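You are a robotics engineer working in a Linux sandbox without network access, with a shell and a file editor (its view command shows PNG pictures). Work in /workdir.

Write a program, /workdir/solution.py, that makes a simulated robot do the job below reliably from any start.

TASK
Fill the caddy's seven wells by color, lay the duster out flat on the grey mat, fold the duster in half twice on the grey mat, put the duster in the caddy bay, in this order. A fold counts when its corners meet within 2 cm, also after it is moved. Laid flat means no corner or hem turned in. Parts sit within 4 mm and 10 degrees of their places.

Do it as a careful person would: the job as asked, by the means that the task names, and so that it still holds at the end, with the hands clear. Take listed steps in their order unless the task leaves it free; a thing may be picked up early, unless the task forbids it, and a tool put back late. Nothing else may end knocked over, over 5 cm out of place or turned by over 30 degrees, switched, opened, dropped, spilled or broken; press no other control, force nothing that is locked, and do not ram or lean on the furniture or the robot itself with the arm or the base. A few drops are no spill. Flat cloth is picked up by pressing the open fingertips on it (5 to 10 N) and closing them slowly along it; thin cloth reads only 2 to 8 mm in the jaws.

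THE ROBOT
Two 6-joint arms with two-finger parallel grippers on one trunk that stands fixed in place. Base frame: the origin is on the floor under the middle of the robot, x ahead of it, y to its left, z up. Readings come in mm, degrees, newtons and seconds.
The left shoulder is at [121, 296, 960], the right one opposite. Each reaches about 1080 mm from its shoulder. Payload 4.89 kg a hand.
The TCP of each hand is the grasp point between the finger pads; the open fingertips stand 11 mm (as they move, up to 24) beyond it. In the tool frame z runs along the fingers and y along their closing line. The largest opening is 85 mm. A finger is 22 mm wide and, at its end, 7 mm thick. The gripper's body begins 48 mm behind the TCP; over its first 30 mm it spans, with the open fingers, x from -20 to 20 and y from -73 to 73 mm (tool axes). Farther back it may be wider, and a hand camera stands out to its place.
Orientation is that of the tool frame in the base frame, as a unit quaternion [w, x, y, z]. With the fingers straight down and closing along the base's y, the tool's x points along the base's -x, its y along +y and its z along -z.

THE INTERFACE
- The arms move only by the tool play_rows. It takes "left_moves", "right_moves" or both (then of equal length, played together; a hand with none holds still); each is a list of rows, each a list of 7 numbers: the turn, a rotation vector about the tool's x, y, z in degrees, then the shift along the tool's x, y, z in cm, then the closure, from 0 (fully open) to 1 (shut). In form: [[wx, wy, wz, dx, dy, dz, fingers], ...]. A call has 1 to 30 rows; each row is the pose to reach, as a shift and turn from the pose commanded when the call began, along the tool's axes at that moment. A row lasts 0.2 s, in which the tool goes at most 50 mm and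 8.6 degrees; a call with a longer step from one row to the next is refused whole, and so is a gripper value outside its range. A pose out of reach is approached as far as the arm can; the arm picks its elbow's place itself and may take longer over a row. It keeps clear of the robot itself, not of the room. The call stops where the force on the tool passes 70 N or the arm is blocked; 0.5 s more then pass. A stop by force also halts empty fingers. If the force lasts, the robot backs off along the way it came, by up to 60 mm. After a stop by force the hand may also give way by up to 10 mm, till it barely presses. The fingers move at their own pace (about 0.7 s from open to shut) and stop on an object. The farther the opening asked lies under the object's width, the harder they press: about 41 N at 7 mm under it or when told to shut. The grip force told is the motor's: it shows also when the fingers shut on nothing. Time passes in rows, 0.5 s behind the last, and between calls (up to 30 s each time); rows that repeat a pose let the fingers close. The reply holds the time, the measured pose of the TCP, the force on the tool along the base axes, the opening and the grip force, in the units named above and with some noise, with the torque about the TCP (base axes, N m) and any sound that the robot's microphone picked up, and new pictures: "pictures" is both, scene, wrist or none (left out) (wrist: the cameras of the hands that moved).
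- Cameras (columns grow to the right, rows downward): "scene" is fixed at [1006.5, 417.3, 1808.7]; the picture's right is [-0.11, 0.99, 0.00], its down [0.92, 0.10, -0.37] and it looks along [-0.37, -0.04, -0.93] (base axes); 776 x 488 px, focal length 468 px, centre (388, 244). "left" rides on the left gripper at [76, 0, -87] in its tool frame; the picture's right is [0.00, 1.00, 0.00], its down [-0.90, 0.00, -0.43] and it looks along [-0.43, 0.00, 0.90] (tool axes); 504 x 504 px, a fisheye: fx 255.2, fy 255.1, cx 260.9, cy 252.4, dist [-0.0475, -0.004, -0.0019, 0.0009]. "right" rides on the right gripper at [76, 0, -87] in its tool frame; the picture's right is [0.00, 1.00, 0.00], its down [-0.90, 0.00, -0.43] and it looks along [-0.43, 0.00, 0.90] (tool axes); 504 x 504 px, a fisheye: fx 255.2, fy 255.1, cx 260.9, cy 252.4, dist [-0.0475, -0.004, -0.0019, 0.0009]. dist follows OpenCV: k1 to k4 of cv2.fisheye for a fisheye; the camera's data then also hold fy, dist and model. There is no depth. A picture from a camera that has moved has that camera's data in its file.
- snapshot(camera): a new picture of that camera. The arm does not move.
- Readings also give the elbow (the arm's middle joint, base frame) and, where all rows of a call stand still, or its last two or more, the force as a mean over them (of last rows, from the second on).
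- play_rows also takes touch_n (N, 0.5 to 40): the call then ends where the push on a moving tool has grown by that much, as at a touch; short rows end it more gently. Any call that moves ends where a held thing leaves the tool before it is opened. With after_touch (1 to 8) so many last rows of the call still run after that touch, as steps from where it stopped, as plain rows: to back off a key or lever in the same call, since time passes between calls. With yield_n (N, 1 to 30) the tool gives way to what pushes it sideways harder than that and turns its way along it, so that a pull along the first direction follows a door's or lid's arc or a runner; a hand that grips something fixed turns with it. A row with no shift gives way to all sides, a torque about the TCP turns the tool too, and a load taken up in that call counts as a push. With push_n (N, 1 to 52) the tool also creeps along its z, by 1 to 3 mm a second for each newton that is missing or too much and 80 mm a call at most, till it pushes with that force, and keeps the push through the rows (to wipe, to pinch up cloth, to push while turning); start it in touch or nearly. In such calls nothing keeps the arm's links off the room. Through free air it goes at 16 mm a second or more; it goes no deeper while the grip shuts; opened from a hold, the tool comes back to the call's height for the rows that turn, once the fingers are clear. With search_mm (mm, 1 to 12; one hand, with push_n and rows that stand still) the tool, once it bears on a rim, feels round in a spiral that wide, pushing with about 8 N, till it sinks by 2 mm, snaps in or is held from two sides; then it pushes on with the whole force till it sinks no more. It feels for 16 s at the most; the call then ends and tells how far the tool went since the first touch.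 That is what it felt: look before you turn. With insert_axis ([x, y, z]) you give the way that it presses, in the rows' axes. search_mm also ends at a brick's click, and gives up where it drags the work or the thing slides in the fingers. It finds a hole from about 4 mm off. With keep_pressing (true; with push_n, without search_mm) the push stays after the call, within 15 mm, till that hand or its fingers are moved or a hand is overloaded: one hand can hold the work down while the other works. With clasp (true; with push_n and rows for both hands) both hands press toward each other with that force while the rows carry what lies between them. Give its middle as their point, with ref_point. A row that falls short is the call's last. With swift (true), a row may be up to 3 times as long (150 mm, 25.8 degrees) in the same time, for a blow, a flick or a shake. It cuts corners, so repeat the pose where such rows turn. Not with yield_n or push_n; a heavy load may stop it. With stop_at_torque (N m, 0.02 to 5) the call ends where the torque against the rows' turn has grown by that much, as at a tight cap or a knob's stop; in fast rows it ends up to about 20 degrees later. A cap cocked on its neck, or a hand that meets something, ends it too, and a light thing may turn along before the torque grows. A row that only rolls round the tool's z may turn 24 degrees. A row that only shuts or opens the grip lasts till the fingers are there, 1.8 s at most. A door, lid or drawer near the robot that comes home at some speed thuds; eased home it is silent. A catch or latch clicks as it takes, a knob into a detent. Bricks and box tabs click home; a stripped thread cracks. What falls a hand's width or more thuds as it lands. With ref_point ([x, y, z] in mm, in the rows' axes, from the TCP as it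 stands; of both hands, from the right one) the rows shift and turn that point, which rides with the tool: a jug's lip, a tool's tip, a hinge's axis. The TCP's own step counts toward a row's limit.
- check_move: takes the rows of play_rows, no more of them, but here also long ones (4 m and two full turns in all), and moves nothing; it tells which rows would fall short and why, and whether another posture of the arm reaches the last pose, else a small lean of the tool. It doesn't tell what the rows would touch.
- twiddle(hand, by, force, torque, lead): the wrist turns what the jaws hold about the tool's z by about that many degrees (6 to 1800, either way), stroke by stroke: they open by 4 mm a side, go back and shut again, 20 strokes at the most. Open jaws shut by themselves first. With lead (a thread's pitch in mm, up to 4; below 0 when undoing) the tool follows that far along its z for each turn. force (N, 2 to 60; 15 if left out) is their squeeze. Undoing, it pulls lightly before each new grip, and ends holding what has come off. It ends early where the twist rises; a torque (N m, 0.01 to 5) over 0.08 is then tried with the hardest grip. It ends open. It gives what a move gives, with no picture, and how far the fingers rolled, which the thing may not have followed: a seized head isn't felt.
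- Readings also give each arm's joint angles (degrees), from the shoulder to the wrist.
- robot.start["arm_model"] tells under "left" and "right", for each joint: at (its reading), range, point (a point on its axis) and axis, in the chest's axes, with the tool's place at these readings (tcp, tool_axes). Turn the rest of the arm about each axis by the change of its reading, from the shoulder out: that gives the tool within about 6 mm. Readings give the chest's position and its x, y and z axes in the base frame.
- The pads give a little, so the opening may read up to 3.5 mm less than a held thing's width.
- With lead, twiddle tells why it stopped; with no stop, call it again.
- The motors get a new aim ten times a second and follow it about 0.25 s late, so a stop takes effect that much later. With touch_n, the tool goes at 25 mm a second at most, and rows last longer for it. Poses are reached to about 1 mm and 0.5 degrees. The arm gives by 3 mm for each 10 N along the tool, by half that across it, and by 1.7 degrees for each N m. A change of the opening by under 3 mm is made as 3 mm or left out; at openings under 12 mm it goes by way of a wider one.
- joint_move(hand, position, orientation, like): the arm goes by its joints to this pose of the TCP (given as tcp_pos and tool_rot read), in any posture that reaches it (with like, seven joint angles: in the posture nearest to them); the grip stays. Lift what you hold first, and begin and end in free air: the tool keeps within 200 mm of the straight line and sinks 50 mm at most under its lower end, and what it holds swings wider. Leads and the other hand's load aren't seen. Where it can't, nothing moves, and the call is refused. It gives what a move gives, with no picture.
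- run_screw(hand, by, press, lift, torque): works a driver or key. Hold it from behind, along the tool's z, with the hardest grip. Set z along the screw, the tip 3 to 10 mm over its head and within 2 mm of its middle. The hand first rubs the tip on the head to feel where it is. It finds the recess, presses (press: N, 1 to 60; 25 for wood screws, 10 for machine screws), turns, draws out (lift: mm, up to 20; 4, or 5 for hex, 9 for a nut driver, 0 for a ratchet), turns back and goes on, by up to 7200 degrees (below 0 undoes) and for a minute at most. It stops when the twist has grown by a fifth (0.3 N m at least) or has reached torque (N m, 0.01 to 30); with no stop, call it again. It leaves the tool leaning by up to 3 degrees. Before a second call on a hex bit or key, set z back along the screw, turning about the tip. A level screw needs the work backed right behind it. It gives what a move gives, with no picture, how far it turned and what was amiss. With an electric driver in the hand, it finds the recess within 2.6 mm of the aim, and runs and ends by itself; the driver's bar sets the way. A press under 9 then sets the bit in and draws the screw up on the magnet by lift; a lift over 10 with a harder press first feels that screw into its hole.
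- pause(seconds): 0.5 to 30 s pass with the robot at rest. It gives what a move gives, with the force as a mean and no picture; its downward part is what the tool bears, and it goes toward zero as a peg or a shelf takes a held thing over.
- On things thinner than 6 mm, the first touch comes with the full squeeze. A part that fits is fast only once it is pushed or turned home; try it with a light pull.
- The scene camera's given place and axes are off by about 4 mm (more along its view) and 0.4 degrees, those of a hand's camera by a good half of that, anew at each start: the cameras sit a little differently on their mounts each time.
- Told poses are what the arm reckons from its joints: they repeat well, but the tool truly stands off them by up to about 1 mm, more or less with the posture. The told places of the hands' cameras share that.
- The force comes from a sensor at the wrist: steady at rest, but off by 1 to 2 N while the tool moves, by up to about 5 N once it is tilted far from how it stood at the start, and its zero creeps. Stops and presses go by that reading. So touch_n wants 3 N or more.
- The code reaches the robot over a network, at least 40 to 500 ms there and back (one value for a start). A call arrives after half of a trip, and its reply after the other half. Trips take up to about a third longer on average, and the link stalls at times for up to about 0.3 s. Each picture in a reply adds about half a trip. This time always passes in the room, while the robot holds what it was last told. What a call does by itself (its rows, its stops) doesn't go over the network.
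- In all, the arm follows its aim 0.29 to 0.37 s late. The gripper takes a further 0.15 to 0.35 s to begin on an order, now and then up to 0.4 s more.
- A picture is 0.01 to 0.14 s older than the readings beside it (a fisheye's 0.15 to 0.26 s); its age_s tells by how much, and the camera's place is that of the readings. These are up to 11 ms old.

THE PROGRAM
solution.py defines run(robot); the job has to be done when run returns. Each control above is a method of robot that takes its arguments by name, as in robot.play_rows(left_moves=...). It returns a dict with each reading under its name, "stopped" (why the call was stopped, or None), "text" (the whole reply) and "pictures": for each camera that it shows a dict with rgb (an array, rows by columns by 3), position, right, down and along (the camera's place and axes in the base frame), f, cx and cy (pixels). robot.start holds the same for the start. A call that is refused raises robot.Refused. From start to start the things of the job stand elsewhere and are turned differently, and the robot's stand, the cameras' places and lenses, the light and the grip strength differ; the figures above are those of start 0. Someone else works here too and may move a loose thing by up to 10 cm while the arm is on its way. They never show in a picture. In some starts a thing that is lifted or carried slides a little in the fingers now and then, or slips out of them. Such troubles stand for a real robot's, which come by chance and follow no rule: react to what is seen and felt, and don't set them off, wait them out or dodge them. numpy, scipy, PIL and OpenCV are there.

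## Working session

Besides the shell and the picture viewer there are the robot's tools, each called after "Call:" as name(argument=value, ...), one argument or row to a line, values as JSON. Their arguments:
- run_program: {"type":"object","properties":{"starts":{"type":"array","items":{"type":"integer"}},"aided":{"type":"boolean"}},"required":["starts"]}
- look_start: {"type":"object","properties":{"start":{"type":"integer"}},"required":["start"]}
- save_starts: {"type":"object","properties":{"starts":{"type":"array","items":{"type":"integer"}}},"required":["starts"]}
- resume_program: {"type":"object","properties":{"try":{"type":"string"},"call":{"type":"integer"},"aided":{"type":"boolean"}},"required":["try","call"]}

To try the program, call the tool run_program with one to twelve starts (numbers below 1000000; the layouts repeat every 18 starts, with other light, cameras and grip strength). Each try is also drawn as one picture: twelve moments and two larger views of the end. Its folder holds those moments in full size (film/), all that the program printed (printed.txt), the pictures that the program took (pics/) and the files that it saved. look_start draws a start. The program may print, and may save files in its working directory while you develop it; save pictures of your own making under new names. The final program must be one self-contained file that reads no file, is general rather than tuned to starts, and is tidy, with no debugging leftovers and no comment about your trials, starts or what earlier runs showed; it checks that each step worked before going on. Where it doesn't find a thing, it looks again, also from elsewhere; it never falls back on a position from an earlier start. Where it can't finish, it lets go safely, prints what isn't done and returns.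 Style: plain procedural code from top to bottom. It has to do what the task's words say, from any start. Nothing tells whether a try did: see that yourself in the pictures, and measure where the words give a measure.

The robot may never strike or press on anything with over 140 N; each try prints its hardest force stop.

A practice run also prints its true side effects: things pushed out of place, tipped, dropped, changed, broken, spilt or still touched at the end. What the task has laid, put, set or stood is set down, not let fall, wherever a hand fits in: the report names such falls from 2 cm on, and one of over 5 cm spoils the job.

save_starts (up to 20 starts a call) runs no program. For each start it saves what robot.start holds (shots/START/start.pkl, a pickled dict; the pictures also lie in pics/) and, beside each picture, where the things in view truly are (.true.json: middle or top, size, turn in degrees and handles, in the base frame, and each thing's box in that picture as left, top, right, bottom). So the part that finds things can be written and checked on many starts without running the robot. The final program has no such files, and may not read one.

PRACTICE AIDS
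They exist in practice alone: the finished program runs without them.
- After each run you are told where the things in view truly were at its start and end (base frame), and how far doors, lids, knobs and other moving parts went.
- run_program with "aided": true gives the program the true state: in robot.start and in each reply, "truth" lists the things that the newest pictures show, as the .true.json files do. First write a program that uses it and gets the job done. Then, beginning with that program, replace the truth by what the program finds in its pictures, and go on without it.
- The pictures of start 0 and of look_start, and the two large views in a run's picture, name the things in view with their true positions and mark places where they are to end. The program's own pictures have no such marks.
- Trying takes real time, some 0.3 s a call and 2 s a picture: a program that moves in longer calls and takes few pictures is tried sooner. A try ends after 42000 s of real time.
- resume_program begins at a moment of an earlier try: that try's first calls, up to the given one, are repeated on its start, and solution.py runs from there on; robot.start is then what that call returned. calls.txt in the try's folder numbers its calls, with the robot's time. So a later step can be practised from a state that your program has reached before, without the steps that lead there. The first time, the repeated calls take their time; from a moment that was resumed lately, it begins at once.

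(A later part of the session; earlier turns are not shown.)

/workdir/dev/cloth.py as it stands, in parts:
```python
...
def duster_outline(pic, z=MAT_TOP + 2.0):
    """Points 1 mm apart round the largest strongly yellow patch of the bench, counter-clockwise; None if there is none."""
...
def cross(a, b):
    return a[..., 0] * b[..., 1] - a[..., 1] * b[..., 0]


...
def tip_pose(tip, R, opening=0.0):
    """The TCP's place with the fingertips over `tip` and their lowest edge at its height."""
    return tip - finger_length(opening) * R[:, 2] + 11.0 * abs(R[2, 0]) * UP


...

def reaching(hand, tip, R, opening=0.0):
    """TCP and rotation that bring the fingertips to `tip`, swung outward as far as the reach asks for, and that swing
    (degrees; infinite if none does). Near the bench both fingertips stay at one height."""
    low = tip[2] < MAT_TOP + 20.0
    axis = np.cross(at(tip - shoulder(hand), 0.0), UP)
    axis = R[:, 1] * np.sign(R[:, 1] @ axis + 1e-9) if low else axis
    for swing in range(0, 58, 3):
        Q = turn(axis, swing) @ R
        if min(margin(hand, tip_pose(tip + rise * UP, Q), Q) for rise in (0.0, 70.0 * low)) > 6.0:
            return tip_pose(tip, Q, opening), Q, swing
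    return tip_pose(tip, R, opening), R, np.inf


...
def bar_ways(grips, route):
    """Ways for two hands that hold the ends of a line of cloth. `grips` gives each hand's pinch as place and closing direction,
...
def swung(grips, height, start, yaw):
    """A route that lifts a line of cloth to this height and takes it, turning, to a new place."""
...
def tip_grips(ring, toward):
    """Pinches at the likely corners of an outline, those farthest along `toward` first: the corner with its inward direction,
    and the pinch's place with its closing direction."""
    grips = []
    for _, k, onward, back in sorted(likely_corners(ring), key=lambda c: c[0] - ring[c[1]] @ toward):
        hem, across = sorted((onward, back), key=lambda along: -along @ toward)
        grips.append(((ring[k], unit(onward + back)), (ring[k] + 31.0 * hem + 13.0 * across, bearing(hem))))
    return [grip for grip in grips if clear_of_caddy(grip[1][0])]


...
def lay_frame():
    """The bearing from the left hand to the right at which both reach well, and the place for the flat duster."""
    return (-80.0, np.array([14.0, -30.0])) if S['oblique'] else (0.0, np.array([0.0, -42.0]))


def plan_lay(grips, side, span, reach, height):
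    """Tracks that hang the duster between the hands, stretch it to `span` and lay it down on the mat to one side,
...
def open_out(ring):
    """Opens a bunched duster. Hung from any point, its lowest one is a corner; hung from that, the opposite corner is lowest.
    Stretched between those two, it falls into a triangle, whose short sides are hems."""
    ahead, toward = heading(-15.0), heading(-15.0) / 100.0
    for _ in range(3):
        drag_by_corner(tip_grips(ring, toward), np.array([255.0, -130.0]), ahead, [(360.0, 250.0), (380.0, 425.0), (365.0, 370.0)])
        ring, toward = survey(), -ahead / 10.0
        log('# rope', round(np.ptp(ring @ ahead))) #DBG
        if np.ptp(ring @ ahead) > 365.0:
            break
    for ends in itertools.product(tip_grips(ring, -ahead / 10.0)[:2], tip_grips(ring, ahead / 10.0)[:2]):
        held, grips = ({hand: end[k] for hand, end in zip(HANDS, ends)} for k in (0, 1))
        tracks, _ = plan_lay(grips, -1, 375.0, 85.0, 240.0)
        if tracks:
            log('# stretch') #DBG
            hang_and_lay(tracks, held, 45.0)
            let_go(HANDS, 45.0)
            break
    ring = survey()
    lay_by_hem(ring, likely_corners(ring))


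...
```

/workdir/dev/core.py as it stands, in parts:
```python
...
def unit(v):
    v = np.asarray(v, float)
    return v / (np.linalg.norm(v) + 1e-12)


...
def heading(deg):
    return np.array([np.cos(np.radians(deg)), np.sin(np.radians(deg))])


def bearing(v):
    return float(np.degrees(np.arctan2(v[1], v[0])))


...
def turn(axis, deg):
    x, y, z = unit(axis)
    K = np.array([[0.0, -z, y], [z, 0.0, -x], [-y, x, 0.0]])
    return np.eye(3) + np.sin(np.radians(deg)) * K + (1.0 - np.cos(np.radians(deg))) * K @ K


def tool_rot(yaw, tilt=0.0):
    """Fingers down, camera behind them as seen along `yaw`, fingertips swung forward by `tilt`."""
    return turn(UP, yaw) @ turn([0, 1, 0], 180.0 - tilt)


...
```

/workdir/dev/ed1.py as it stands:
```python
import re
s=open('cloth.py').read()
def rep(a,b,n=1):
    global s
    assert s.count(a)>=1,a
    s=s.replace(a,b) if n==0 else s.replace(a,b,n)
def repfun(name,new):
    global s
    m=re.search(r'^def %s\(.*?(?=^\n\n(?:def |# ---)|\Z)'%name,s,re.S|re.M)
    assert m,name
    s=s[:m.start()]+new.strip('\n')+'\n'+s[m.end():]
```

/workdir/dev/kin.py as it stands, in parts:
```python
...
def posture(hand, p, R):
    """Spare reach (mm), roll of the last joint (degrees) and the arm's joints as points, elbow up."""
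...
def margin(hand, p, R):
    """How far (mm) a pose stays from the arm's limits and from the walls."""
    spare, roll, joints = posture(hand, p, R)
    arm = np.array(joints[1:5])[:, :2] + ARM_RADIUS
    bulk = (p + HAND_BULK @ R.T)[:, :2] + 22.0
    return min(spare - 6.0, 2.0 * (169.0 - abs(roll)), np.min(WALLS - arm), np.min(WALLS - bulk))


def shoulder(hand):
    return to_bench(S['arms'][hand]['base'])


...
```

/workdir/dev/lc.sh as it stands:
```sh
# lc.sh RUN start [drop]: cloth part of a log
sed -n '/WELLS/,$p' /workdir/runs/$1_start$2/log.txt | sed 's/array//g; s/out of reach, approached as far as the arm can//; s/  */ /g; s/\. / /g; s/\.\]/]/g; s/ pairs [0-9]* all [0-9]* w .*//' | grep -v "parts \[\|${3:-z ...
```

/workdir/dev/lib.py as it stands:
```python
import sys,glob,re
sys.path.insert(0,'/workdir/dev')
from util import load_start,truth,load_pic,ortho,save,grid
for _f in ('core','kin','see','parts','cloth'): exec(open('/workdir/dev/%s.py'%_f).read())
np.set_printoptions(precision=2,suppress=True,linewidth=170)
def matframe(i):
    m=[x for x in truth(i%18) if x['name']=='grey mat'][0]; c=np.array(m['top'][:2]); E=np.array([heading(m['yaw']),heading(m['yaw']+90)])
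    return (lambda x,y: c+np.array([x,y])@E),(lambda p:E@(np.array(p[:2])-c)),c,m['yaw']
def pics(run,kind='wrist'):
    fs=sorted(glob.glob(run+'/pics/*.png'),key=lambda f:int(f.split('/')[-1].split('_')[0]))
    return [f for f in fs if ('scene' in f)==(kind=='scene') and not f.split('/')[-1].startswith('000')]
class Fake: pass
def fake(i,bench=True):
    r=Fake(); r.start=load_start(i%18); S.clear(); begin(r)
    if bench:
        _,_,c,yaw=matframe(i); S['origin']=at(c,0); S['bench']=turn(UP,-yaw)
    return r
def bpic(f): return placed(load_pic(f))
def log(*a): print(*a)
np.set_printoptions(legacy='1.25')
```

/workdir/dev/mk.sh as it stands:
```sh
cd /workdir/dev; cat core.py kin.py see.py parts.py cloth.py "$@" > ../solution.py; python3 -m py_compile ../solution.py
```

View /workdir/my/a.png

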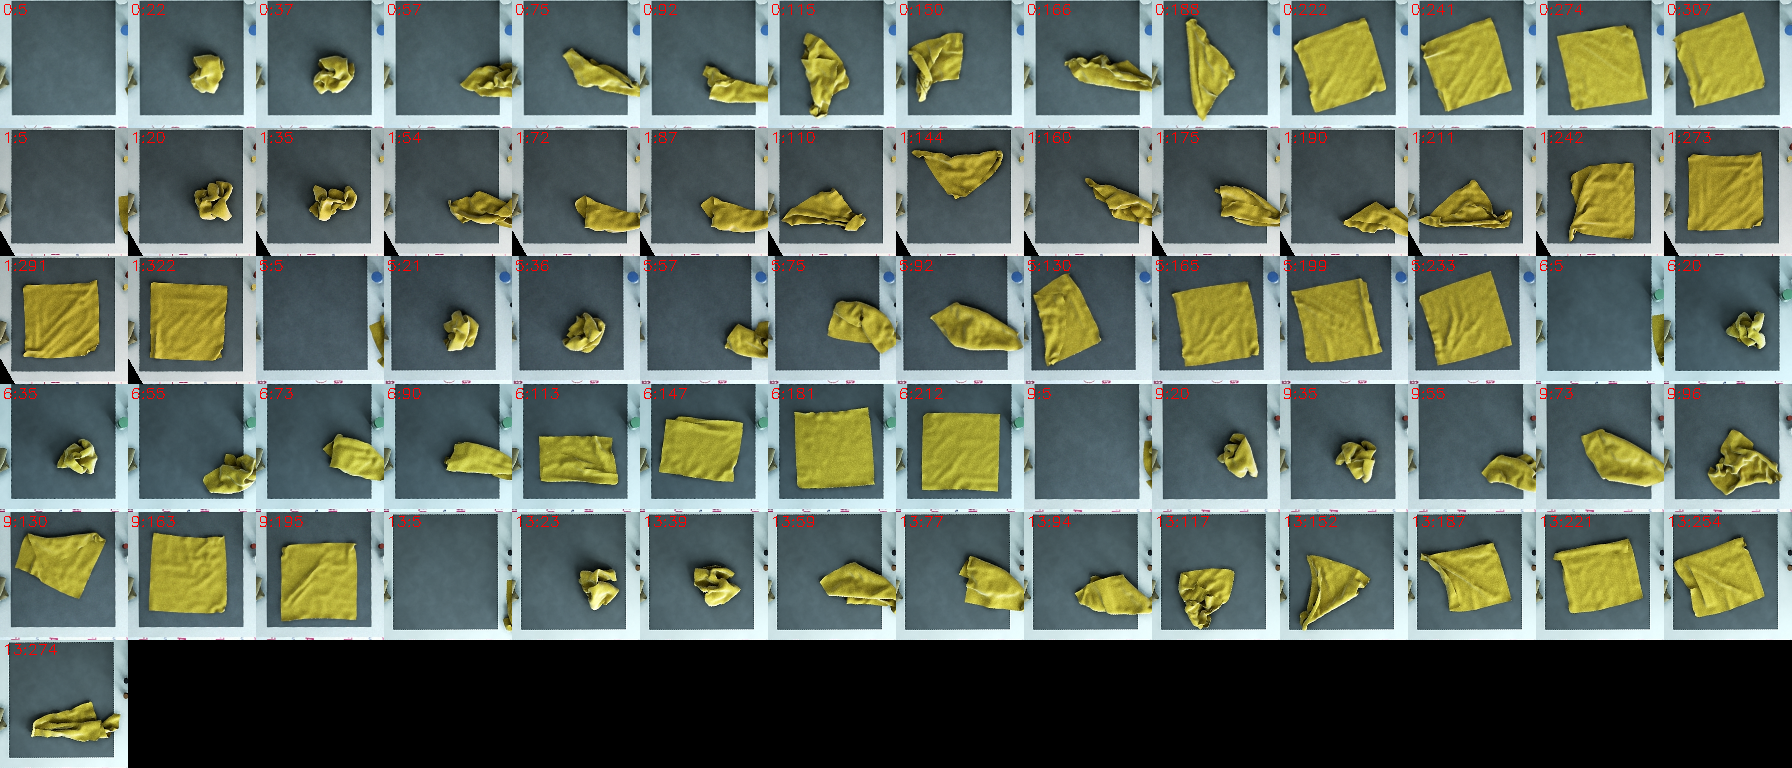

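```bash
cd /workdir/dev; sh lc.sh 105 13 'ironed\|corner' | sed -n '14,60p' | cut -c1-230 | grep -v "^ *[0-9]* drag"; grep -h SHORT ../runs/105_start13/log.txt; sh lc.sh 105 5 'ironed\|corner' | sed -n '11,18p';  sh lc.sh 105 9 'ironed\|corner' | tail -5; sh lc.sh 105 0 'ironed' | grep -B7 -A2 SHORT
```

```text
 215 # rope 326
 215 # stretch
 237 gathered [(1.4, 2.0), (8.1, 6.4)] 
 246 taut 285.0 2.0 3.2
 250 SHORT ['ach, approached as far as the arm can: row 15 (row 15: joint 3 at its end (1 is at the shoulder); short by 8.0 mm and 3.0 degrees)']
 250 LOST [2.0, 4.4]
 251 SHORT ['each, approached as far as the arm can: row 1 (row 1: joint 3 at its end (1 is at the shoulder); short by 10.0 mm and 2.0 degrees)']
 257 SHORT ['each, approached as far as the arm can: row 2 (row 2: joint 3 at its end (1 is at the shoulder); short by 18.0 mm and 0.0 degrees)']
 265 TRUE survey (80,4,15) (-6,-165,18) (37,-107,4) (-56,-28,8) top 39.0 open 0.38
 265 lay 8.6 [ -24 -217] [74 -6] [-1 -0] True
 291 gathered [(7.6, 2.8), (7.1, 7.6)] 
 301 taut 258.0 2.4 2.4
 348 TRUE survey (-124,62,23) (-153,-156,1) (-113,-44,3) (112,-27,8) top 35.0 open 0.44
 348 lay 11.8 [107 -34] [-133 53] [-1 -0] True
 376 GATHER CUT clock: 376.1 left_tcp_pos: [531.5, 648.5, 747.4] left_tool_rot: [0.034, 0.876, -0.476, 0.071] left_force: [0.4, 1.6, 8.4] left_mean fo
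 382 gathered [(1.5, 3.6), (8.3, 3.2)] 
 392 taut 236.0 2.0 1.6
 440 TRUE survey (-187,48,2) (86,63,1) (160,-107,10) (-33,-128,14) top 29.0 open 0.66
 440 lay 5.9 [ 156 -115] [ 88 103] [-1 -0] True
 464 gathered [(9.2, 2.8), (7.9, 2.8)] 
 472 taut 200.0 2.0 2.0
 519 TRUE survey (121,74,2) (-165,49,11) (-102,-156,1) (174,-99,9) top 14.0 open 0.79
 519 lay 5.6 [ 170 -106] [115 118] [-1 -0] True
 548 gathered [(6.7, 7.6), (9.7, 2.0)] 
 556 taut 216.0 2.4 2.0
 603 TRUE survey (-175,4,3) (82,102,3) (150,-93,3) (-115,-163,4) top 20.0 open 0.76
 603 lay 4.9 [ 146 -100] [ 66 122] [-1 -0] True
 631 gathered [(7.4, 2.8), (7.4, 2.8)] 
 640 taut 261.0 0.0 2.4
 654 TROUBLE the duster does not lie flat
 658 TRUE survey (226,-54,12) (114,-6,4) (-103,-130,38) (142,-142,35) top 38.0 open 0.36
 658 END 3046.5909657478333
 250 SHORT  ['ach, approached as far as the arm can: row 15 (row 15: joint 3 at its end (1 is at the shoulder); short by 8.0 mm and 3.0 degrees)']
 251 SHORT  ['each, approached as far as the arm can: row 1 (row 1: joint 3 at its end (1 is at the shoulder); short by 10.0 mm and 2.0 degrees)']
 257 SHORT  ['each, approached as far as the arm can: row 2 (row 2: joint 3 at its end (1 is at the shoulder); short by 18.0 mm and 0.0 degrees)']
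 175 drag [ -7.06 -80.57] 76 (360.0, 250.0)
 191 gathered [(0.8, 2.0)] 
 216 TRUE survey (69,-64,1) (-91,-20,12) (90,-88,10) (258,-128,-1) top 34.0 open 0.48
 216 # rope 369
 216 TRUE survey (69,-64,1) (-91,-20,12) (90,-88,10) (258,-128,-1) top 34.0 open 0.48
 216 lay 8.8 [ 247 -126] [-8 45] [-1 -0] True
 247 gathered [(1.8, 3.2), (7.3, 2.0)] 
 259 taut 262.0 2.0 2.0
 409 taut 262.0 2.0 2.0
 452 TRUE survey (145,97,6) (140,-191,4) (-143,-194,8) (-136,85,6) top 14.0 open 0.93
 452 flat? 0.937 [291 288 286 290] [ 1.4 8.4 11.9 2.1] 11.5
 452 TRUE survey (145,97,6) (140,-191,4) (-143,-194,8) (-136,85,6) top 14.0 open 0.93
 452 END 2140.957324743271
 396 taut 361.0 1.6 2.0
 413 TRUE survey (-37,-236,0) (49,-37,1) (-73,148,13) (74,-57,13) top 25.0 open 0.45
 413 lay 9.4 [ -41 -239] [ 80 -68] [-1 -0] True
 417 corner left [ 79.98 -67.65] [-4 4.19]
 424 corner right [ -41.07 -238.89] [4.28 6.68]
 436 gathered [(8.0, 7.2), (7.4, 4.0)] 
 445 taut 206.0 7.2 2.0
 463 SHORT stopped in row 4 (right hand): the held thing left the tool; the comma []
 488 TRUE survey (-108,-209,1) (161,-121,1) (83,152,1) (-180,52,12) top 18.0 open 0.94
 488 flat? 0.934 [292 291 284 287] [8.7 9.2 7.9 4.2] 11.7
```

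```bash
cd /workdir/dev; cat > e.py <<'EOF'
exec(open('ed1.py').read())
repfun('reaching','''
def reaching(hand, tip, R, opening=0.0):
    """TCP and rotation that bring the fingertips to `tip`, swung outward as far as the reach asks for, and that swing
    (degrees; infinite if none does). Near the bench both fingertips stay at one height."""
    height, outward = tip[2] - MAT_TOP, np.cross(at(tip - shoulder(hand), 0.0), UP)
    pivots = [R[:, 1] * np.sign(R[:, 1] @ outward + 1e-9)] * int(height < 20.0) + [outward] * int(height > 10.0)
    for axis, swing in itertools.product(pivots, range(0, 58, 3)):
        Q = turn(axis, swing) @ R
        if min(margin(hand, tip_pose(tip + rise * UP, Q), Q) for rise in (0.0, 70.0 * (height < 20.0))) > 6.0:
            return tip_pose(tip, Q, opening), Q, swing
    return tip_pose(tip, R, opening), R, np.inf
''')
rep("if np.ptp(ring @ ahead) > 365.0:","if np.ptp(ring @ ahead) > 335.0:")
open('cloth.py','w').write(s)
EOF
python3 e.py; cat > t16.py <<'EOF'
from lib import *
fake(5); S['oblique']=True; S['lead']='left'; S['caddy']=np.array([508.,42.]),0.
ring=duster_outline(bpic('/workdir/runs/105_start5/pics/092_scene.png')); ahead=heading(-15.)
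for ends in itertools.product(tip_grips(ring, -ahead / 10.0)[:2], tip_grips(ring, ahead / 10.0)[:2]):
    held, grips = ({hand: end[k] for hand, end in zip(HANDS, ends)} for k in (0, 1))
    print(grips, bool(plan_lay(grips, -1, 375.0, 85.0, 240.0)[0]))
    yaw,centre=lay_frame(); ah=heading(yaw-90); end=centre+85*ah; height=240.
    route = swung(grips, height, end - (height - 20.0) * ah, yaw)
    stops = (height - 20.0, height), (height - 45.0, height - 50.0), (80.0, 80.0), (10.0, 25.0), (0.0, 12.0)
    route += [(end - back * ah, z, route[-1][2], 375.) for back, z in stops]
    for hand,way in bar_ways(grips,route).items():
        for side in (90,-90):
            P=[reaching(hand,tip,tool_rot(c+side)) for tip,c in way]
            print(hand,side,[(s,round(posture(hand,p,R)[1])) for p,R,s in P])
    break
EOF
python3 t16.py
```

```text
{'left': (array([-68.7 ,  -7.79]), 27.77993199285738), 'right': (array([222.39, -98.92]), 112.89798056557)} False
left 90 [(0, 37), (0, 82), (0, 69), (0, 57), (0, 45), (0, 33), (0, 31), (0, 30), (0, 21), (0, 15), (0, 14)]
left -90 [(0, -143), (0, -98), (0, -111), (0, -123), (0, -135), (0, -147), (0, -149), (0, -150), (0, -159), (0, -165), (0, -166)]
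right 90 [(inf, 115), (12, 75), (15, 60), (9, 44), (9, 27), (9, 10), (3, 10), (0, 8), (0, 1), (0, -4), (0, -5)]
right -90 [(inf, -65), (12, -105), (15, -120), (9, -136), (9, -153), (inf, -170), (inf, -170), (inf, -172), (inf, -179), (inf, 176), (inf, 175)]
```

```bash
cd /workdir/dev; cat > e.py <<'EOF'
exec(open('ed1.py').read())
rep('''        hem, across = sorted((onward, back), key=lambda along: -along @ toward)
        grips.append(((ring[k], unit(onward + back)), (ring[k] + 31.0 * hem + 13.0 * across, bearing(hem))))
''','''        for hem, across in itertools.permutations(sorted((onward, back), key=lambda along: -along @ toward)):
            grips.append(((ring[k], unit(onward + back)), (ring[k] + 31.0 * hem + 13.0 * across, bearing(hem))))
''')
rep("tip_grips(ring, -ahead / 10.0)[:2], tip_grips(ring, ahead / 10.0)[:2]","tip_grips(ring, -ahead / 10.0)[:4], tip_grips(ring, ahead / 10.0)[:4]")
open('cloth.py','w').write(s)
EOF
python3 e.py; python3 t16.py | head -1; sh mk.sh dbg.py main.py
```

```text
{'left': (array([-68.7 ,  -7.79]), 27.77993199285738), 'right': (array([222.39, -98.92]), 112.89798056557)} False
```

Call:
run_program(
  starts=[112,113,114,115,116,117,118,119,120,121,122,125],
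  aided=true,
)

```text
start 112: the program ran to its end; ended at 1863 s after 782 calls; force stops 0; side effects: none; picture: runs/106_start112/film.png
truly, at the start (base frame, mm): paint pot middle [943.0, 476.0, 746.0], turned 171.0 degrees; paint pot middle [767.0, 414.0, 746.0], turned -110.0 degrees; paint pot middle [876.0, 512.0, 746.0], turned -42.0 degrees; wax stick middle [897.0, 418.0, 745.0], turned -79.0 degrees; wax stick middle [1024.0, 444.0, 745.0], turned -57.0 degrees; wax stick middle [818.0, 451.0, 745.0], turned 143.0 degrees; wax stick middle [993.0, 343.0, 745.0], turned 149.0 degrees; duster middle [702.0, 254.0, 734.0], its own corners [[618.0, 275.0, 721.0], [609.0, 188.0, 721.0], [796.0, 315.0, 721.0], [699.0, 380.0, 728.0]], 37% lying open; grey mat top [582.0, 547.0, 722.0], turned -45.0 degrees; caddy bay top [862.0, 108.0, 726.0], turned -45.0 degrees
truly, at the end (base frame, mm): paint pot middle [953.0, 293.0, 752.0], turned 160.0 degrees; paint pot middle [1001.0, 246.0, 752.0], turned -122.0 degrees; paint pot middle [1049.0, 198.0, 752.0], turned -60.0 degrees; wax stick middle [902.0, 253.0, 751.0], turned -91.0 degrees; wax stick middle [937.0, 219.0, 751.0], turned -69.0 degrees; wax stick middle [973.0, 182.0, 751.0], turned 125.0 degrees; wax stick middle [1007.0, 147.0, 751.0], turned 135.0 degrees; duster middle [568.0, 509.0, 724.0], its own corners [[768.0, 562.0, 723.0], [610.0, 341.0, 723.0], [372.0, 456.0, 734.0], [581.0, 654.0, 731.0]], 86% lying open; grey mat top [582.0, 547.0, 722.0], turned -45.0 degrees; caddy bay top [862.0, 108.0, 726.0], turned -45.0 degrees; folded work shorts middle [71.0, 1007.0, 744.0], turned -44.0 degrees; folded work shorts middle [63.0, 1006.0, 728.0], turned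 -46.0 degrees
Not done: the duster is not folded and in the bay

start 113: the program ran to its end; ended at 1523 s after 556 calls; force stops 0; side effects: none; picture: runs/106_start113/film.png
truly, at the start (base frame, mm): paint pot middle [936.0, 420.0, 746.0], turned 73.0 degrees; paint pot middle [863.0, 345.0, 746.0], turned -86.0 degrees; paint pot middle [847.0, 467.0, 746.0], turned -79.0 degrees; wax stick middle [1041.0, 483.0, 745.0], turned 9.0 degrees; wax stick middle [928.0, 497.0, 745.0], turned 20.0 degrees; wax stick middle [898.0, 585.0, 745.0], turned -138.0 degrees; wax stick middle [793.0, 375.0, 745.0], turned -44.0 degrees; duster middle [707.0, 240.0, 736.0], its own corners [[630.0, 251.0, 721.0], [630.0, 160.0, 721.0], [795.0, 314.0, 721.0], [693.0, 366.0, 722.0]], 36% lying open; grey mat top [582.0, 547.0, 722.0], turned -45.0 degrees; caddy bay top [862.0, 108.0, 726.0], turned -45.0 degrees; work shorts middle [310.0, 776.0, 746.0], its own corners (two of the hem, then the upper outer ends) [[384.0, 811.0, 721.0], [265.0, 680.0, 721.0], [314.0, 787.0, 741.0], [342.0, 773.0, 748.0]], the middle of its top edge [389.0, 798.0, 744.0], 21% lying open
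truly, at the end (base frame, mm): paint pot middle [952.0, 294.0, 752.0], turned 67.0 degrees; paint pot middle [999.0, 246.0, 752.0], turned -91.0 degrees; paint pot middle [1048.0, 197.0, 752.0], turned -92.0 degrees; wax stick middle [901.0, 253.0, 751.0], turned -14.0 degrees; wax stick middle [937.0, 218.0, 751.0], turned 2.0 degrees; wax stick middle [971.0, 183.0, 751.0], turned -162.0 degrees; wax stick middle [1007.0, 148.0, 751.0], turned -56.0 degrees; duster middle [872.0, 91.0, 735.0], its own corners [[857.0, 185.0, 729.0], [861.0, 188.0, 728.0], [872.0, 194.0, 730.0], [898.0, 157.0, 735.0]], 22% lying open; grey mat top [582.0, 547.0, 722.0], turned -45.0 degrees; caddy bay top [862.0, 108.0, 726.0], turned -45.0 degrees; folded work shorts middle [71.0, 1007.0, 744.0], turned -44.0 degrees; folded work shorts middle [63.0, 1006.0, 728.0], turned -46.0 degrees; work shorts middle [310.0, 776.0, 746.0], its own corners (two of the hem, then the upper outer ends) [[384.0, 811.0, 721.0], [265.0, 680.0, 721.0], [314.0, 787.0, 741.0], [342.0, 773.0, 748.0]], the middle of its top edge [389.0, 798.0, 744.0], 21% lying open

start 114: the program ran to its end; ended at 1450 s after 605 calls; force stops 0; side effects: none; picture: runs/106_start114/film.png
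truly, at the start (base frame, mm): paint pot middle [918.0, -287.0, 746.0], turned 0.0 degrees; paint pot middle [859.0, -245.0, 746.0], turned -91.0 degrees; paint pot middle [976.0, -399.0, 746.0], turned 124.0 degrees; wax stick middle [851.0, -353.0, 745.0], turned -121.0 degrees; wax stick middle [915.0, -385.0, 745.0], turned 36.0 degrees; wax stick middle [990.0, -343.0, 745.0], turned 77.0 degrees; wax stick middle [832.0, -303.0, 745.0], turned -73.0 degrees; duster middle [671.0, -317.0, 735.0], its own corners [[634.0, -251.0, 721.0], [564.0, -301.0, 721.0], [776.0, -351.0, 721.0], [789.0, -227.0, 722.0]], 37% lying open; grey mat top [798.0, -25.0, 722.0], turned -90.0 degrees; caddy bay top [686.0, -533.0, 726.0], turned -90.0 degrees; touch-up caddy middle [748.0, -533.0, 738.0], turned -90.0 degrees
truly, at the end (base frame, mm): paint pot middle [880.0, -464.0, 752.0], turned -14.0 degrees; paint pot middle [881.0, -532.0, 752.0], turned -109.0 degrees; paint pot middle [881.0, -600.0, 752.0], turned 124.0 degrees; wax stick middle [817.0, -458.0, 751.0], turned -134.0 degrees; wax stick middle [817.0, -508.0, 751.0], turned 30.0 degrees; wax stick middle [817.0, -558.0, 751.0], turned 59.0 degrees; wax stick middle [817.0, -608.0, 751.0], turned -91.0 degrees; duster middle [684.0, -515.0, 733.0], its own corners [[762.0, -471.0, 728.0], [726.0, -471.0, 734.0], [738.0, -434.0, 764.0], [727.0, -440.0, 753.0]], 27% lying open; grey mat top [798.0, -25.0, 722.0], turned -90.0 degrees; caddy bay top [686.0, -533.0, 726.0], turned -90.0 degrees; touch-up caddy middle [748.0, -533.0, 738.0], turned -90.0 degrees
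Not done: the duster is not folded and in the bay

start 115: the program ran to its end; ended at 550 s after 256 calls; force stops 0; side effects: none; picture: runs/106_start115/film.png
truly, at the start (base frame, mm): paint pot middle [1065.0, -389.0, 746.0], turned -119.0 degrees; paint pot middle [873.0, -339.0, 746.0], turned -111.0 degrees; paint pot middle [923.0, -250.0, 746.0], turned -110.0 degrees; wax stick middle [970.0, -359.0, 745.0], turned -23.0 degrees; wax stick middle [861.0, -268.0, 745.0], turned -41.0 degrees; wax stick middle [998.0, -273.0, 745.0], turned -60.0 degrees; wax stick middle [943.0, -404.0, 745.0], turned -59.0 degrees; duster middle [674.0, -317.0, 735.0], its own corners [[637.0, -254.0, 721.0], [563.0, -313.0, 721.0], [805.0, -355.0, 721.0], [771.0, -225.0, 726.0]], 34% lying open; grey mat top [798.0, -25.0, 722.0], turned -90.0 degrees; caddy bay top [686.0, -533.0, 726.0], turned -90.0 degrees
truly, at the end (base frame, mm): paint pot middle [880.0, -465.0, 752.0], turned -142.0 degrees; paint pot middle [880.0, -533.0, 752.0], turned -122.0 degrees; paint pot middle [881.0, -601.0, 752.0], turned -134.0 degrees; wax stick middle [818.0, -457.0, 751.0], turned -29.0 degrees; wax stick middle [817.0, -508.0, 751.0], turned -59.0 degrees; wax stick middle [816.0, -559.0, 751.0], turned -84.0 degrees; wax stick middle [816.0, -608.0, 751.0], turned -70.0 degrees; duster middle [687.0, -540.0, 729.0], its own corners [[752.0, -471.0, 735.0], [759.0, -473.0, 733.0], [760.0, -472.0, 734.0], [753.0, -469.0, 733.0]], 27% lying open; grey mat top [798.0, -25.0, 722.0], turned -90.0 degrees; caddy bay top [686.0, -532.0, 726.0], turned -90.0 degrees

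start 116: the program ran to its end; ended at 711 s after 355 calls; force stops 0; side effects: none; picture: runs/106_start116/film.png
truly, at the start (base frame, mm): paint pot middle [954.0, 484.0, 746.0], turned 107.0 degrees; paint pot middle [877.0, 432.0, 746.0], turned 144.0 degrees; paint pot middle [829.0, 476.0, 746.0], turned -65.0 degrees; wax stick middle [841.0, 364.0, 745.0], turned 125.0 degrees; wax stick middle [800.0, 432.0, 745.0], turned -42.0 degrees; wax stick middle [1023.0, 472.0, 745.0], turned 164.0 degrees; wax stick middle [812.0, 393.0, 745.0], turned -44.0 degrees; duster middle [708.0, 234.0, 736.0], its own corners [[627.0, 238.0, 721.0], [631.0, 159.0, 721.0], [794.0, 302.0, 721.0], [736.0, 354.0, 722.0]], 32% lying open; grey mat top [582.0, 547.0, 722.0], turned -45.0 degrees; caddy bay top [862.0, 108.0, 726.0], turned -45.0 degrees; work shorts middle [310.0, 776.0, 746.0], its own corners (two of the hem, then the upper outer ends) [[384.0, 811.0, 721.0], [265.0, 680.0, 721.0], [314.0, 787.0, 741.0], [342.0, 773.0, 748.0]], the middle of its top edge [389.0, 798.0, 744.0], 21% lying open
truly, at the end (base frame, mm): paint pot middle [951.0, 294.0, 752.0], turned 6.0 degrees; paint pot middle [1000.0, 246.0, 752.0], turned 132.0 degrees; paint pot middle [1048.0, 198.0, 752.0], turned -82.0 degrees; wax stick middle [901.0, 254.0, 751.0], turned 118.0 degrees; wax stick middle [936.0, 218.0, 751.0], turned -54.0 degrees; wax stick middle [972.0, 183.0, 751.0], turned 146.0 degrees; wax stick middle [1008.0, 148.0, 751.0], turned -56.0 degrees; duster middle [856.0, 110.0, 729.0], its own corners [[836.0, 214.0, 742.0], [839.0, 214.0, 734.0], [886.0, 195.0, 727.0], [852.0, 193.0, 732.0]], 29% lying open; grey mat top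 [582.0, 547.0, 722.0], turned -45.0 degrees; caddy bay top [862.0, 108.0, 726.0], turned -45.0 degrees; folded work shorts middle [71.0, 1007.0, 744.0], turned -44.0 degrees; folded work shorts middle [63.0, 1006.0, 728.0], turned -46.0 degrees; work shorts middle [310.0, 776.0, 746.0], its own corners (two of the hem, then the upper outer ends) [[384.0, 811.0, 721.0], [265.0, 680.0, 721.0], [314.0, 787.0, 741.0], [342.0, 773.0, 748.0]], the middle of its top edge [389.0, 798.0, 744.0], 21% lying open
Not done: the duster does not lie flat

start 117: the program ran to its end; ended at 2281 s after 903 calls; force stops 0; side effects: none; picture: runs/106_start117/film.png
truly, at the start (base frame, mm): paint pot middle [837.0, -380.0, 746.0], turned 84.0 degrees; paint pot middle [1025.0, -562.0, 746.0], turned 155.0 degrees; paint pot middle [904.0, -407.0, 746.0], turned 91.0 degrees; wax stick middle [984.0, -450.0, 745.0], turned -4.0 degrees; wax stick middle [886.0, -360.0, 745.0], turned -100.0 degrees; wax stick middle [1026.0, -389.0, 745.0], turned -118.0 degrees; wax stick middle [878.0, -458.0, 745.0], turned -95.0 degrees; duster middle [693.0, -421.0, 735.0], its own corners [[646.0, -349.0, 721.0], [598.0, -427.0, 720.0], [822.0, -448.0, 721.0], [801.0, -345.0, 722.0]], 34% lying open; grey mat top [798.0, -125.0, 722.0], turned -90.0 degrees; caddy bay top [686.0, -633.0, 726.0], turned -90.0 degrees; touch-up caddy middle [748.0, -633.0, 738.0], turned -90.0 degrees
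truly, at the end (base frame, mm): paint pot middle [881.0, -565.0, 752.0], turned 60.0 degrees; paint pot middle [880.0, -632.0, 752.0], turned 149.0 degrees; paint pot middle [880.0, -700.0, 752.0], turned 73.0 degrees; wax stick middle [817.0, -558.0, 751.0], turned -16.0 degrees; wax stick middle [816.0, -608.0, 751.0], turned -118.0 degrees; wax stick middle [817.0, -658.0, 751.0], turned -136.0 degrees; wax stick middle [816.0, -708.0, 751.0], turned -119.0 degrees; duster middle [680.0, -205.0, 726.0], its own corners [[756.0, -139.0, 723.0], [738.0, -138.0, 724.0], [725.0, -118.0, 733.0], [748.0, -153.0, 733.0]], 28% lying open; grey mat top [798.0, -125.0, 722.0], turned -90.0 degrees; caddy bay top [686.0, -633.0, 726.0], turned -90.0 degrees
Not done: the duster is not folded and in the bay

start 118: the program ran to its end; ended at 1055 s after 435 calls; force stops 0; side effects: none; picture: runs/106_start118/film.png
truly, at the start (base frame, mm): paint pot middle [1065.0, -381.0, 746.0], turned 90.0 degrees; paint pot middle [1067.0, -164.0, 746.0], turned -118.0 degrees; paint pot middle [944.0, -281.0, 746.0], turned -90.0 degrees; wax stick middle [845.0, -281.0, 745.0], turned -37.0 degrees; wax stick middle [864.0, -209.0, 745.0], turned -16.0 degrees; wax stick middle [821.0, -357.0, 745.0], turned 4.0 degrees; wax stick middle [968.0, -348.0, 745.0], turned -57.0 degrees; duster middle [652.0, -273.0, 734.0], its own corners [[615.0, -212.0, 721.0], [559.0, -262.0, 720.0], [769.0, -301.0, 721.0], [726.0, -175.0, 721.0]], 34% lying open; grey mat top [798.0, 25.0, 722.0], turned -90.0 degrees; caddy bay top [686.0, -483.0, 726.0], turned -90.0 degrees; touch-up caddy middle [748.0, -483.0, 738.0], turned -90.0 degrees
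truly, at the end (base frame, mm): paint pot middle [880.0, -415.0, 752.0], turned 73.0 degrees; paint pot middle [881.0, -484.0, 752.0], turned -160.0 degrees; paint pot middle [881.0, -551.0, 752.0], turned -107.0 degrees; wax stick middle [816.0, -407.0, 751.0], turned -48.0 degrees; wax stick middle [816.0, -458.0, 751.0], turned -28.0 degrees; wax stick middle [816.0, -508.0, 751.0], turned -8.0 degrees; wax stick middle [816.0, -558.0, 751.0], turned -75.0 degrees; duster middle [686.0, -488.0, 731.0], its own corners [[752.0, -405.0, 727.0], [766.0, -439.0, 727.0], [740.0, -412.0, 737.0], [735.0, -401.0, 727.0]], 28% lying open; grey mat top [798.0, 25.0, 722.0], turned -90.0 degrees; caddy bay top [686.0, -483.0, 726.0], turned -90.0 degrees; touch-up caddy middle [748.0, -483.0, 738.0], turned -90.0 degrees

start 119: the program ran to its end; ended at 695 s after 320 calls; force stops 0; side effects: none; picture: runs/106_start119/film.png
truly, at the start (base frame, mm): paint pot middle [878.0, 428.0, 746.0], turned -40.0 degrees; paint pot middle [924.0, 493.0, 746.0], turned 109.0 degrees; paint pot middle [976.0, 416.0, 746.0], turned 28.0 degrees; wax stick middle [830.0, 451.0, 745.0], turned 123.0 degrees; wax stick middle [1029.0, 340.0, 745.0], turned 178.0 degrees; wax stick middle [796.0, 419.0, 745.0], turned 172.0 degrees; wax stick middle [864.0, 327.0, 745.0], turned -44.0 degrees; duster middle [693.0, 249.0, 733.0], its own corners [[626.0, 272.0, 721.0], [609.0, 181.0, 721.0], [793.0, 318.0, 722.0], [709.0, 378.0, 722.0]], 37% lying open; grey mat top [582.0, 547.0, 722.0], turned -45.0 degrees; caddy bay top [862.0, 108.0, 726.0], turned -45.0 degrees; work shorts middle [310.0, 776.0, 746.0], its own corners (two of the hem, then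 the upper outer ends) [[384.0, 811.0, 721.0], [265.0, 680.0, 721.0], [314.0, 787.0, 741.0], [342.0, 773.0, 748.0]], the middle of its top edge [389.0, 798.0, 744.0], 21% lying open
truly, at the end (base frame, mm): paint pot middle [951.0, 294.0, 752.0], turned -52.0 degrees; paint pot middle [998.0, 246.0, 752.0], turned 97.0 degrees; paint pot middle [1048.0, 197.0, 752.0], turned 22.0 degrees; wax stick middle [901.0, 254.0, 751.0], turned 111.0 degrees; wax stick middle [936.0, 218.0, 751.0], turned 172.0 degrees; wax stick middle [971.0, 182.0, 751.0], turned 160.0 degrees; wax stick middle [1007.0, 147.0, 751.0], turned -56.0 degrees; duster middle [862.0, 117.0, 729.0], its own corners [[869.0, 214.0, 727.0], [856.0, 196.0, 727.0], [861.0, 215.0, 729.0], [861.0, 213.0, 733.0]], 27% lying open; grey mat top [582.0, 547.0, 722.0], turned -45.0 degrees; caddy bay top [862.0, 108.0, 726.0], turned -45.0 degrees; folded work shorts middle [71.0, 1007.0, 744.0], turned -44.0 degrees; folded work shorts middle [63.0, 1006.0, 728.0], turned -46.0 degrees; work shorts middle [310.0, 776.0, 746.0], its own corners (two of the hem, then the upper outer ends) [[384.0, 811.0, 721.0], [265.0, 680.0, 721.0], [314.0, 787.0, 741.0], [342.0, 773.0, 748.0]], the middle of its top edge [389.0, 798.0, 744.0], 21% lying open

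start 120: the program ran to its end; ended at 1056 s after 440 calls; force stops 0; side effects: none; picture: runs/106_start120/film.png
truly, at the start (base frame, mm): paint pot middle [1041.0, -430.0, 746.0], turned -14.0 degrees; paint pot middle [968.0, -416.0, 746.0], turned 100.0 degrees; paint pot middle [967.0, -336.0, 746.0], turned -107.0 degrees; wax stick middle [985.0, -276.0, 745.0], turned -5.0 degrees; wax stick middle [842.0, -351.0, 745.0], turned -118.0 degrees; wax stick middle [900.0, -352.0, 745.0], turned 67.0 degrees; wax stick middle [842.0, -272.0, 745.0], turned -175.0 degrees; duster middle [660.0, -335.0, 734.0], its own corners [[606.0, -266.0, 721.0], [552.0, -324.0, 721.0], [778.0, -352.0, 722.0], [774.0, -263.0, 722.0]], 36% lying open; grey mat top [798.0, -25.0, 722.0], turned -90.0 degrees; caddy bay top [686.0, -533.0, 726.0], turned -90.0 degrees; work shorts middle [768.0, 330.0, 746.0], its own corners (two of the hem, then the upper outer ends) [[845.0, 302.0, 721.0], [668.0, 294.0, 721.0], [779.0, 334.0, 741.0], [789.0, 305.0, 748.0]], the middle of its top edge [840.0, 289.0, 744.0], 21% lying open; touch-up caddy middle [748.0, -533.0, 738.0], turned -90.0 degrees
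truly, at the end (base frame, mm): paint pot middle [880.0, -465.0, 752.0], turned -15.0 degrees; paint pot middle [880.0, -533.0, 752.0], turned 86.0 degrees; paint pot middle [880.0, -601.0, 752.0], turned -126.0 degrees; wax stick middle [816.0, -458.0, 751.0], turned -17.0 degrees; wax stick middle [816.0, -508.0, 751.0], turned -130.0 degrees; wax stick middle [816.0, -557.0, 751.0], turned 49.0 degrees; wax stick middle [816.0, -608.0, 751.0], turned 161.0 degrees; duster middle [694.0, -538.0, 729.0], its own corners [[765.0, -479.0, 742.0], [770.0, -475.0, 728.0], [769.0, -471.0, 728.0], [761.0, -468.0, 731.0]], 26% lying open; grey mat top [798.0, -25.0, 722.0], turned -90.0 degrees; caddy bay top [686.0, -533.0, 726.0], turned -90.0 degrees; touch-up caddy middle [748.0, -533.0, 738.0], turned -90.0 degrees

start 121: the program ran to its end; ended at 2871 s after 1021 calls; force stops 0; side effects: none; picture: runs/106_start121/film.png
truly, at the start (base frame, mm): paint pot middle [918.0, 485.0, 746.0], turned 63.0 degrees; paint pot middle [1021.0, 385.0, 746.0], turned 161.0 degrees; paint pot middle [913.0, 379.0, 746.0], turned 136.0 degrees; wax stick middle [815.0, 363.0, 745.0], turned -50.0 degrees; wax stick middle [863.0, 449.0, 745.0], turned 92.0 degrees; wax stick middle [769.0, 385.0, 745.0], turned -51.0 degrees; wax stick middle [809.0, 424.0, 745.0], turned -178.0 degrees; duster middle [693.0, 235.0, 735.0], its own corners [[622.0, 258.0, 721.0], [614.0, 168.0, 720.0], [805.0, 282.0, 722.0], [725.0, 358.0, 722.0]], 35% lying open; grey mat top [582.0, 547.0, 722.0], turned -45.0 degrees; caddy bay top [862.0, 108.0, 726.0], turned -45.0 degrees; work shorts middle [310.0, 776.0, 746.0], its own corners (two of the hem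, then the upper outer ends) [[384.0, 811.0, 721.0], [265.0, 680.0, 721.0], [314.0, 787.0, 741.0], [342.0, 773.0, 748.0]], the middle of its top edge [389.0, 798.0, 744.0], 21% lying open
truly, at the end (base frame, mm): paint pot middle [951.0, 294.0, 752.0], turned 50.0 degrees; paint pot middle [999.0, 245.0, 752.0], turned 149.0 degrees; paint pot middle [1047.0, 197.0, 752.0], turned 131.0 degrees; wax stick middle [901.0, 254.0, 751.0], turned -56.0 degrees; wax stick middle [936.0, 218.0, 751.0], turned 73.0 degrees; wax stick middle [972.0, 182.0, 751.0], turned -69.0 degrees; wax stick middle [1007.0, 147.0, 751.0], turned 158.0 degrees; duster middle [548.0, 546.0, 724.0], its own corners [[749.0, 592.0, 723.0], [499.0, 724.0, 728.0], [352.0, 512.0, 726.0], [587.0, 350.0, 727.0]], 96% lying open; grey mat top [582.0, 547.0, 722.0], turned -45.0 degrees; caddy bay top [862.0, 108.0, 726.0], turned -45.0 degrees; folded work shorts middle [71.0, 1007.0, 744.0], turned -44.0 degrees; folded work shorts middle [63.0, 1006.0, 728.0], turned -46.0 degrees
Not done: the duster does not lie flat

start 122: the program ran to its end; ended at 2142 s after 898 calls; force stops 0; side effects: none; picture: runs/106_start122/film.png
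truly, at the start (base frame, mm): paint pot middle [988.0, -288.0, 746.0], turned 8.0 degrees; paint pot middle [1054.0, -306.0, 746.0], turned -9.0 degrees; paint pot middle [923.0, -250.0, 746.0], turned -110.0 degrees; wax stick middle [827.0, -295.0, 745.0], turned -34.0 degrees; wax stick middle [942.0, -408.0, 745.0], turned 156.0 degrees; wax stick middle [900.0, -336.0, 745.0], turned -41.0 degrees; wax stick middle [866.0, -264.0, 745.0], turned -91.0 degrees; duster middle [675.0, -315.0, 734.0], its own corners [[666.0, -255.0, 721.0], [585.0, -308.0, 720.0], [796.0, -339.0, 721.0], [762.0, -219.0, 725.0]], 34% lying open; grey mat top [798.0, -25.0, 722.0], turned -90.0 degrees; caddy bay top [686.0, -533.0, 726.0], turned -90.0 degrees; touch-up caddy middle [748.0, -533.0, 738.0], turned -90.0 degrees
truly, at the end (base frame, mm): paint pot middle [880.0, -465.0, 752.0], turned 2.0 degrees; paint pot middle [880.0, -532.0, 752.0], turned -33.0 degrees; paint pot middle [880.0, -600.0, 752.0], turned -135.0 degrees; wax stick middle [815.0, -458.0, 751.0], turned -46.0 degrees; wax stick middle [817.0, -509.0, 751.0], turned 151.0 degrees; wax stick middle [816.0, -557.0, 751.0], turned -59.0 degrees; wax stick middle [816.0, -608.0, 751.0], turned -115.0 degrees; duster middle [675.0, -21.0, 727.0], its own corners [[726.0, -160.0, 723.0], [737.0, -149.0, 730.0], [765.0, 98.0, 723.0], [730.0, 73.0, 733.0]], 46% lying open; grey mat top [798.0, -25.0, 722.0], turned -90.0 degrees; caddy bay top [686.0, -533.0, 726.0], turned -90.0 degrees; touch-up caddy middle [748.0, -533.0, 738.0], turned -90.0 degrees
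Not done: the duster is not folded and in the bay

start 125: the program ran to its end; ended at 1000 s after 422 calls; force stops 0; side effects: none; picture: runs/106_start125/film.png
truly, at the start (base frame, mm): paint pot middle [833.0, 389.0, 746.0], turned -99.0 degrees; paint pot middle [912.0, 368.0, 746.0], turned 2.0 degrees; paint pot middle [917.0, 500.0, 746.0], turned -123.0 degrees; wax stick middle [863.0, 464.0, 745.0], turned -153.0 degrees; wax stick middle [904.0, 440.0, 745.0], turned -104.0 degrees; wax stick middle [1037.0, 457.0, 745.0], turned 47.0 degrees; wax stick middle [991.0, 475.0, 745.0], turned 53.0 degrees; duster middle [696.0, 246.0, 734.0], its own corners [[641.0, 277.0, 721.0], [607.0, 188.0, 721.0], [794.0, 305.0, 722.0], [713.0, 374.0, 722.0]], 35% lying open; grey mat top [582.0, 547.0, 722.0], turned -45.0 degrees; caddy bay top [862.0, 108.0, 726.0], turned -45.0 degrees; work shorts middle [310.0, 776.0, 746.0], its own corners (two of the hem, then the upper outer ends) [[384.0, 811.0, 721.0], [265.0, 680.0, 721.0], [314.0, 787.0, 741.0], [342.0, 773.0, 748.0]], the middle of its top edge [389.0, 798.0, 744.0], 21% lying open
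truly, at the end (base frame, mm): paint pot middle [952.0, 293.0, 752.0], turned -105.0 degrees; paint pot middle [1000.0, 244.0, 752.0], turned -10.0 degrees; paint pot middle [1048.0, 196.0, 752.0], turned -136.0 degrees; wax stick middle [902.0, 253.0, 751.0], turned -166.0 degrees; wax stick middle [937.0, 217.0, 751.0], turned -122.0 degrees; wax stick middle [972.0, 181.0, 751.0], turned 29.0 degrees; wax stick middle [1007.0, 145.0, 751.0], turned 29.0 degrees; duster middle [506.0, 456.0, 724.0], its own corners [[637.0, 374.0, 733.0], [644.0, 396.0, 742.0], [470.0, 618.0, 724.0], [457.0, 603.0, 725.0]], 52% lying open; grey mat top [582.0, 547.0, 722.0], turned -45.0 degrees; caddy bay top [862.0, 108.0, 726.0], turned -45.0 degrees; folded work shorts middle [71.0, 1007.0, 744.0], turned -44.0 degrees; folded work shorts middle [63.0, 1006.0, 728.0], turned -46.0 degrees; work shorts middle [310.0, 776.0, 746.0], its own corners (two of the hem, then the upper outer ends) [[384.0, 811.0, 721.0], [265.0, 680.0, 721.0], [314.0, 787.0, 741.0], [342.0, 773.0, 748.0]], the middle of its top edge [389.0, 798.0, 744.0], 21% lying open
Not done: the duster is not folded and in the bay
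```

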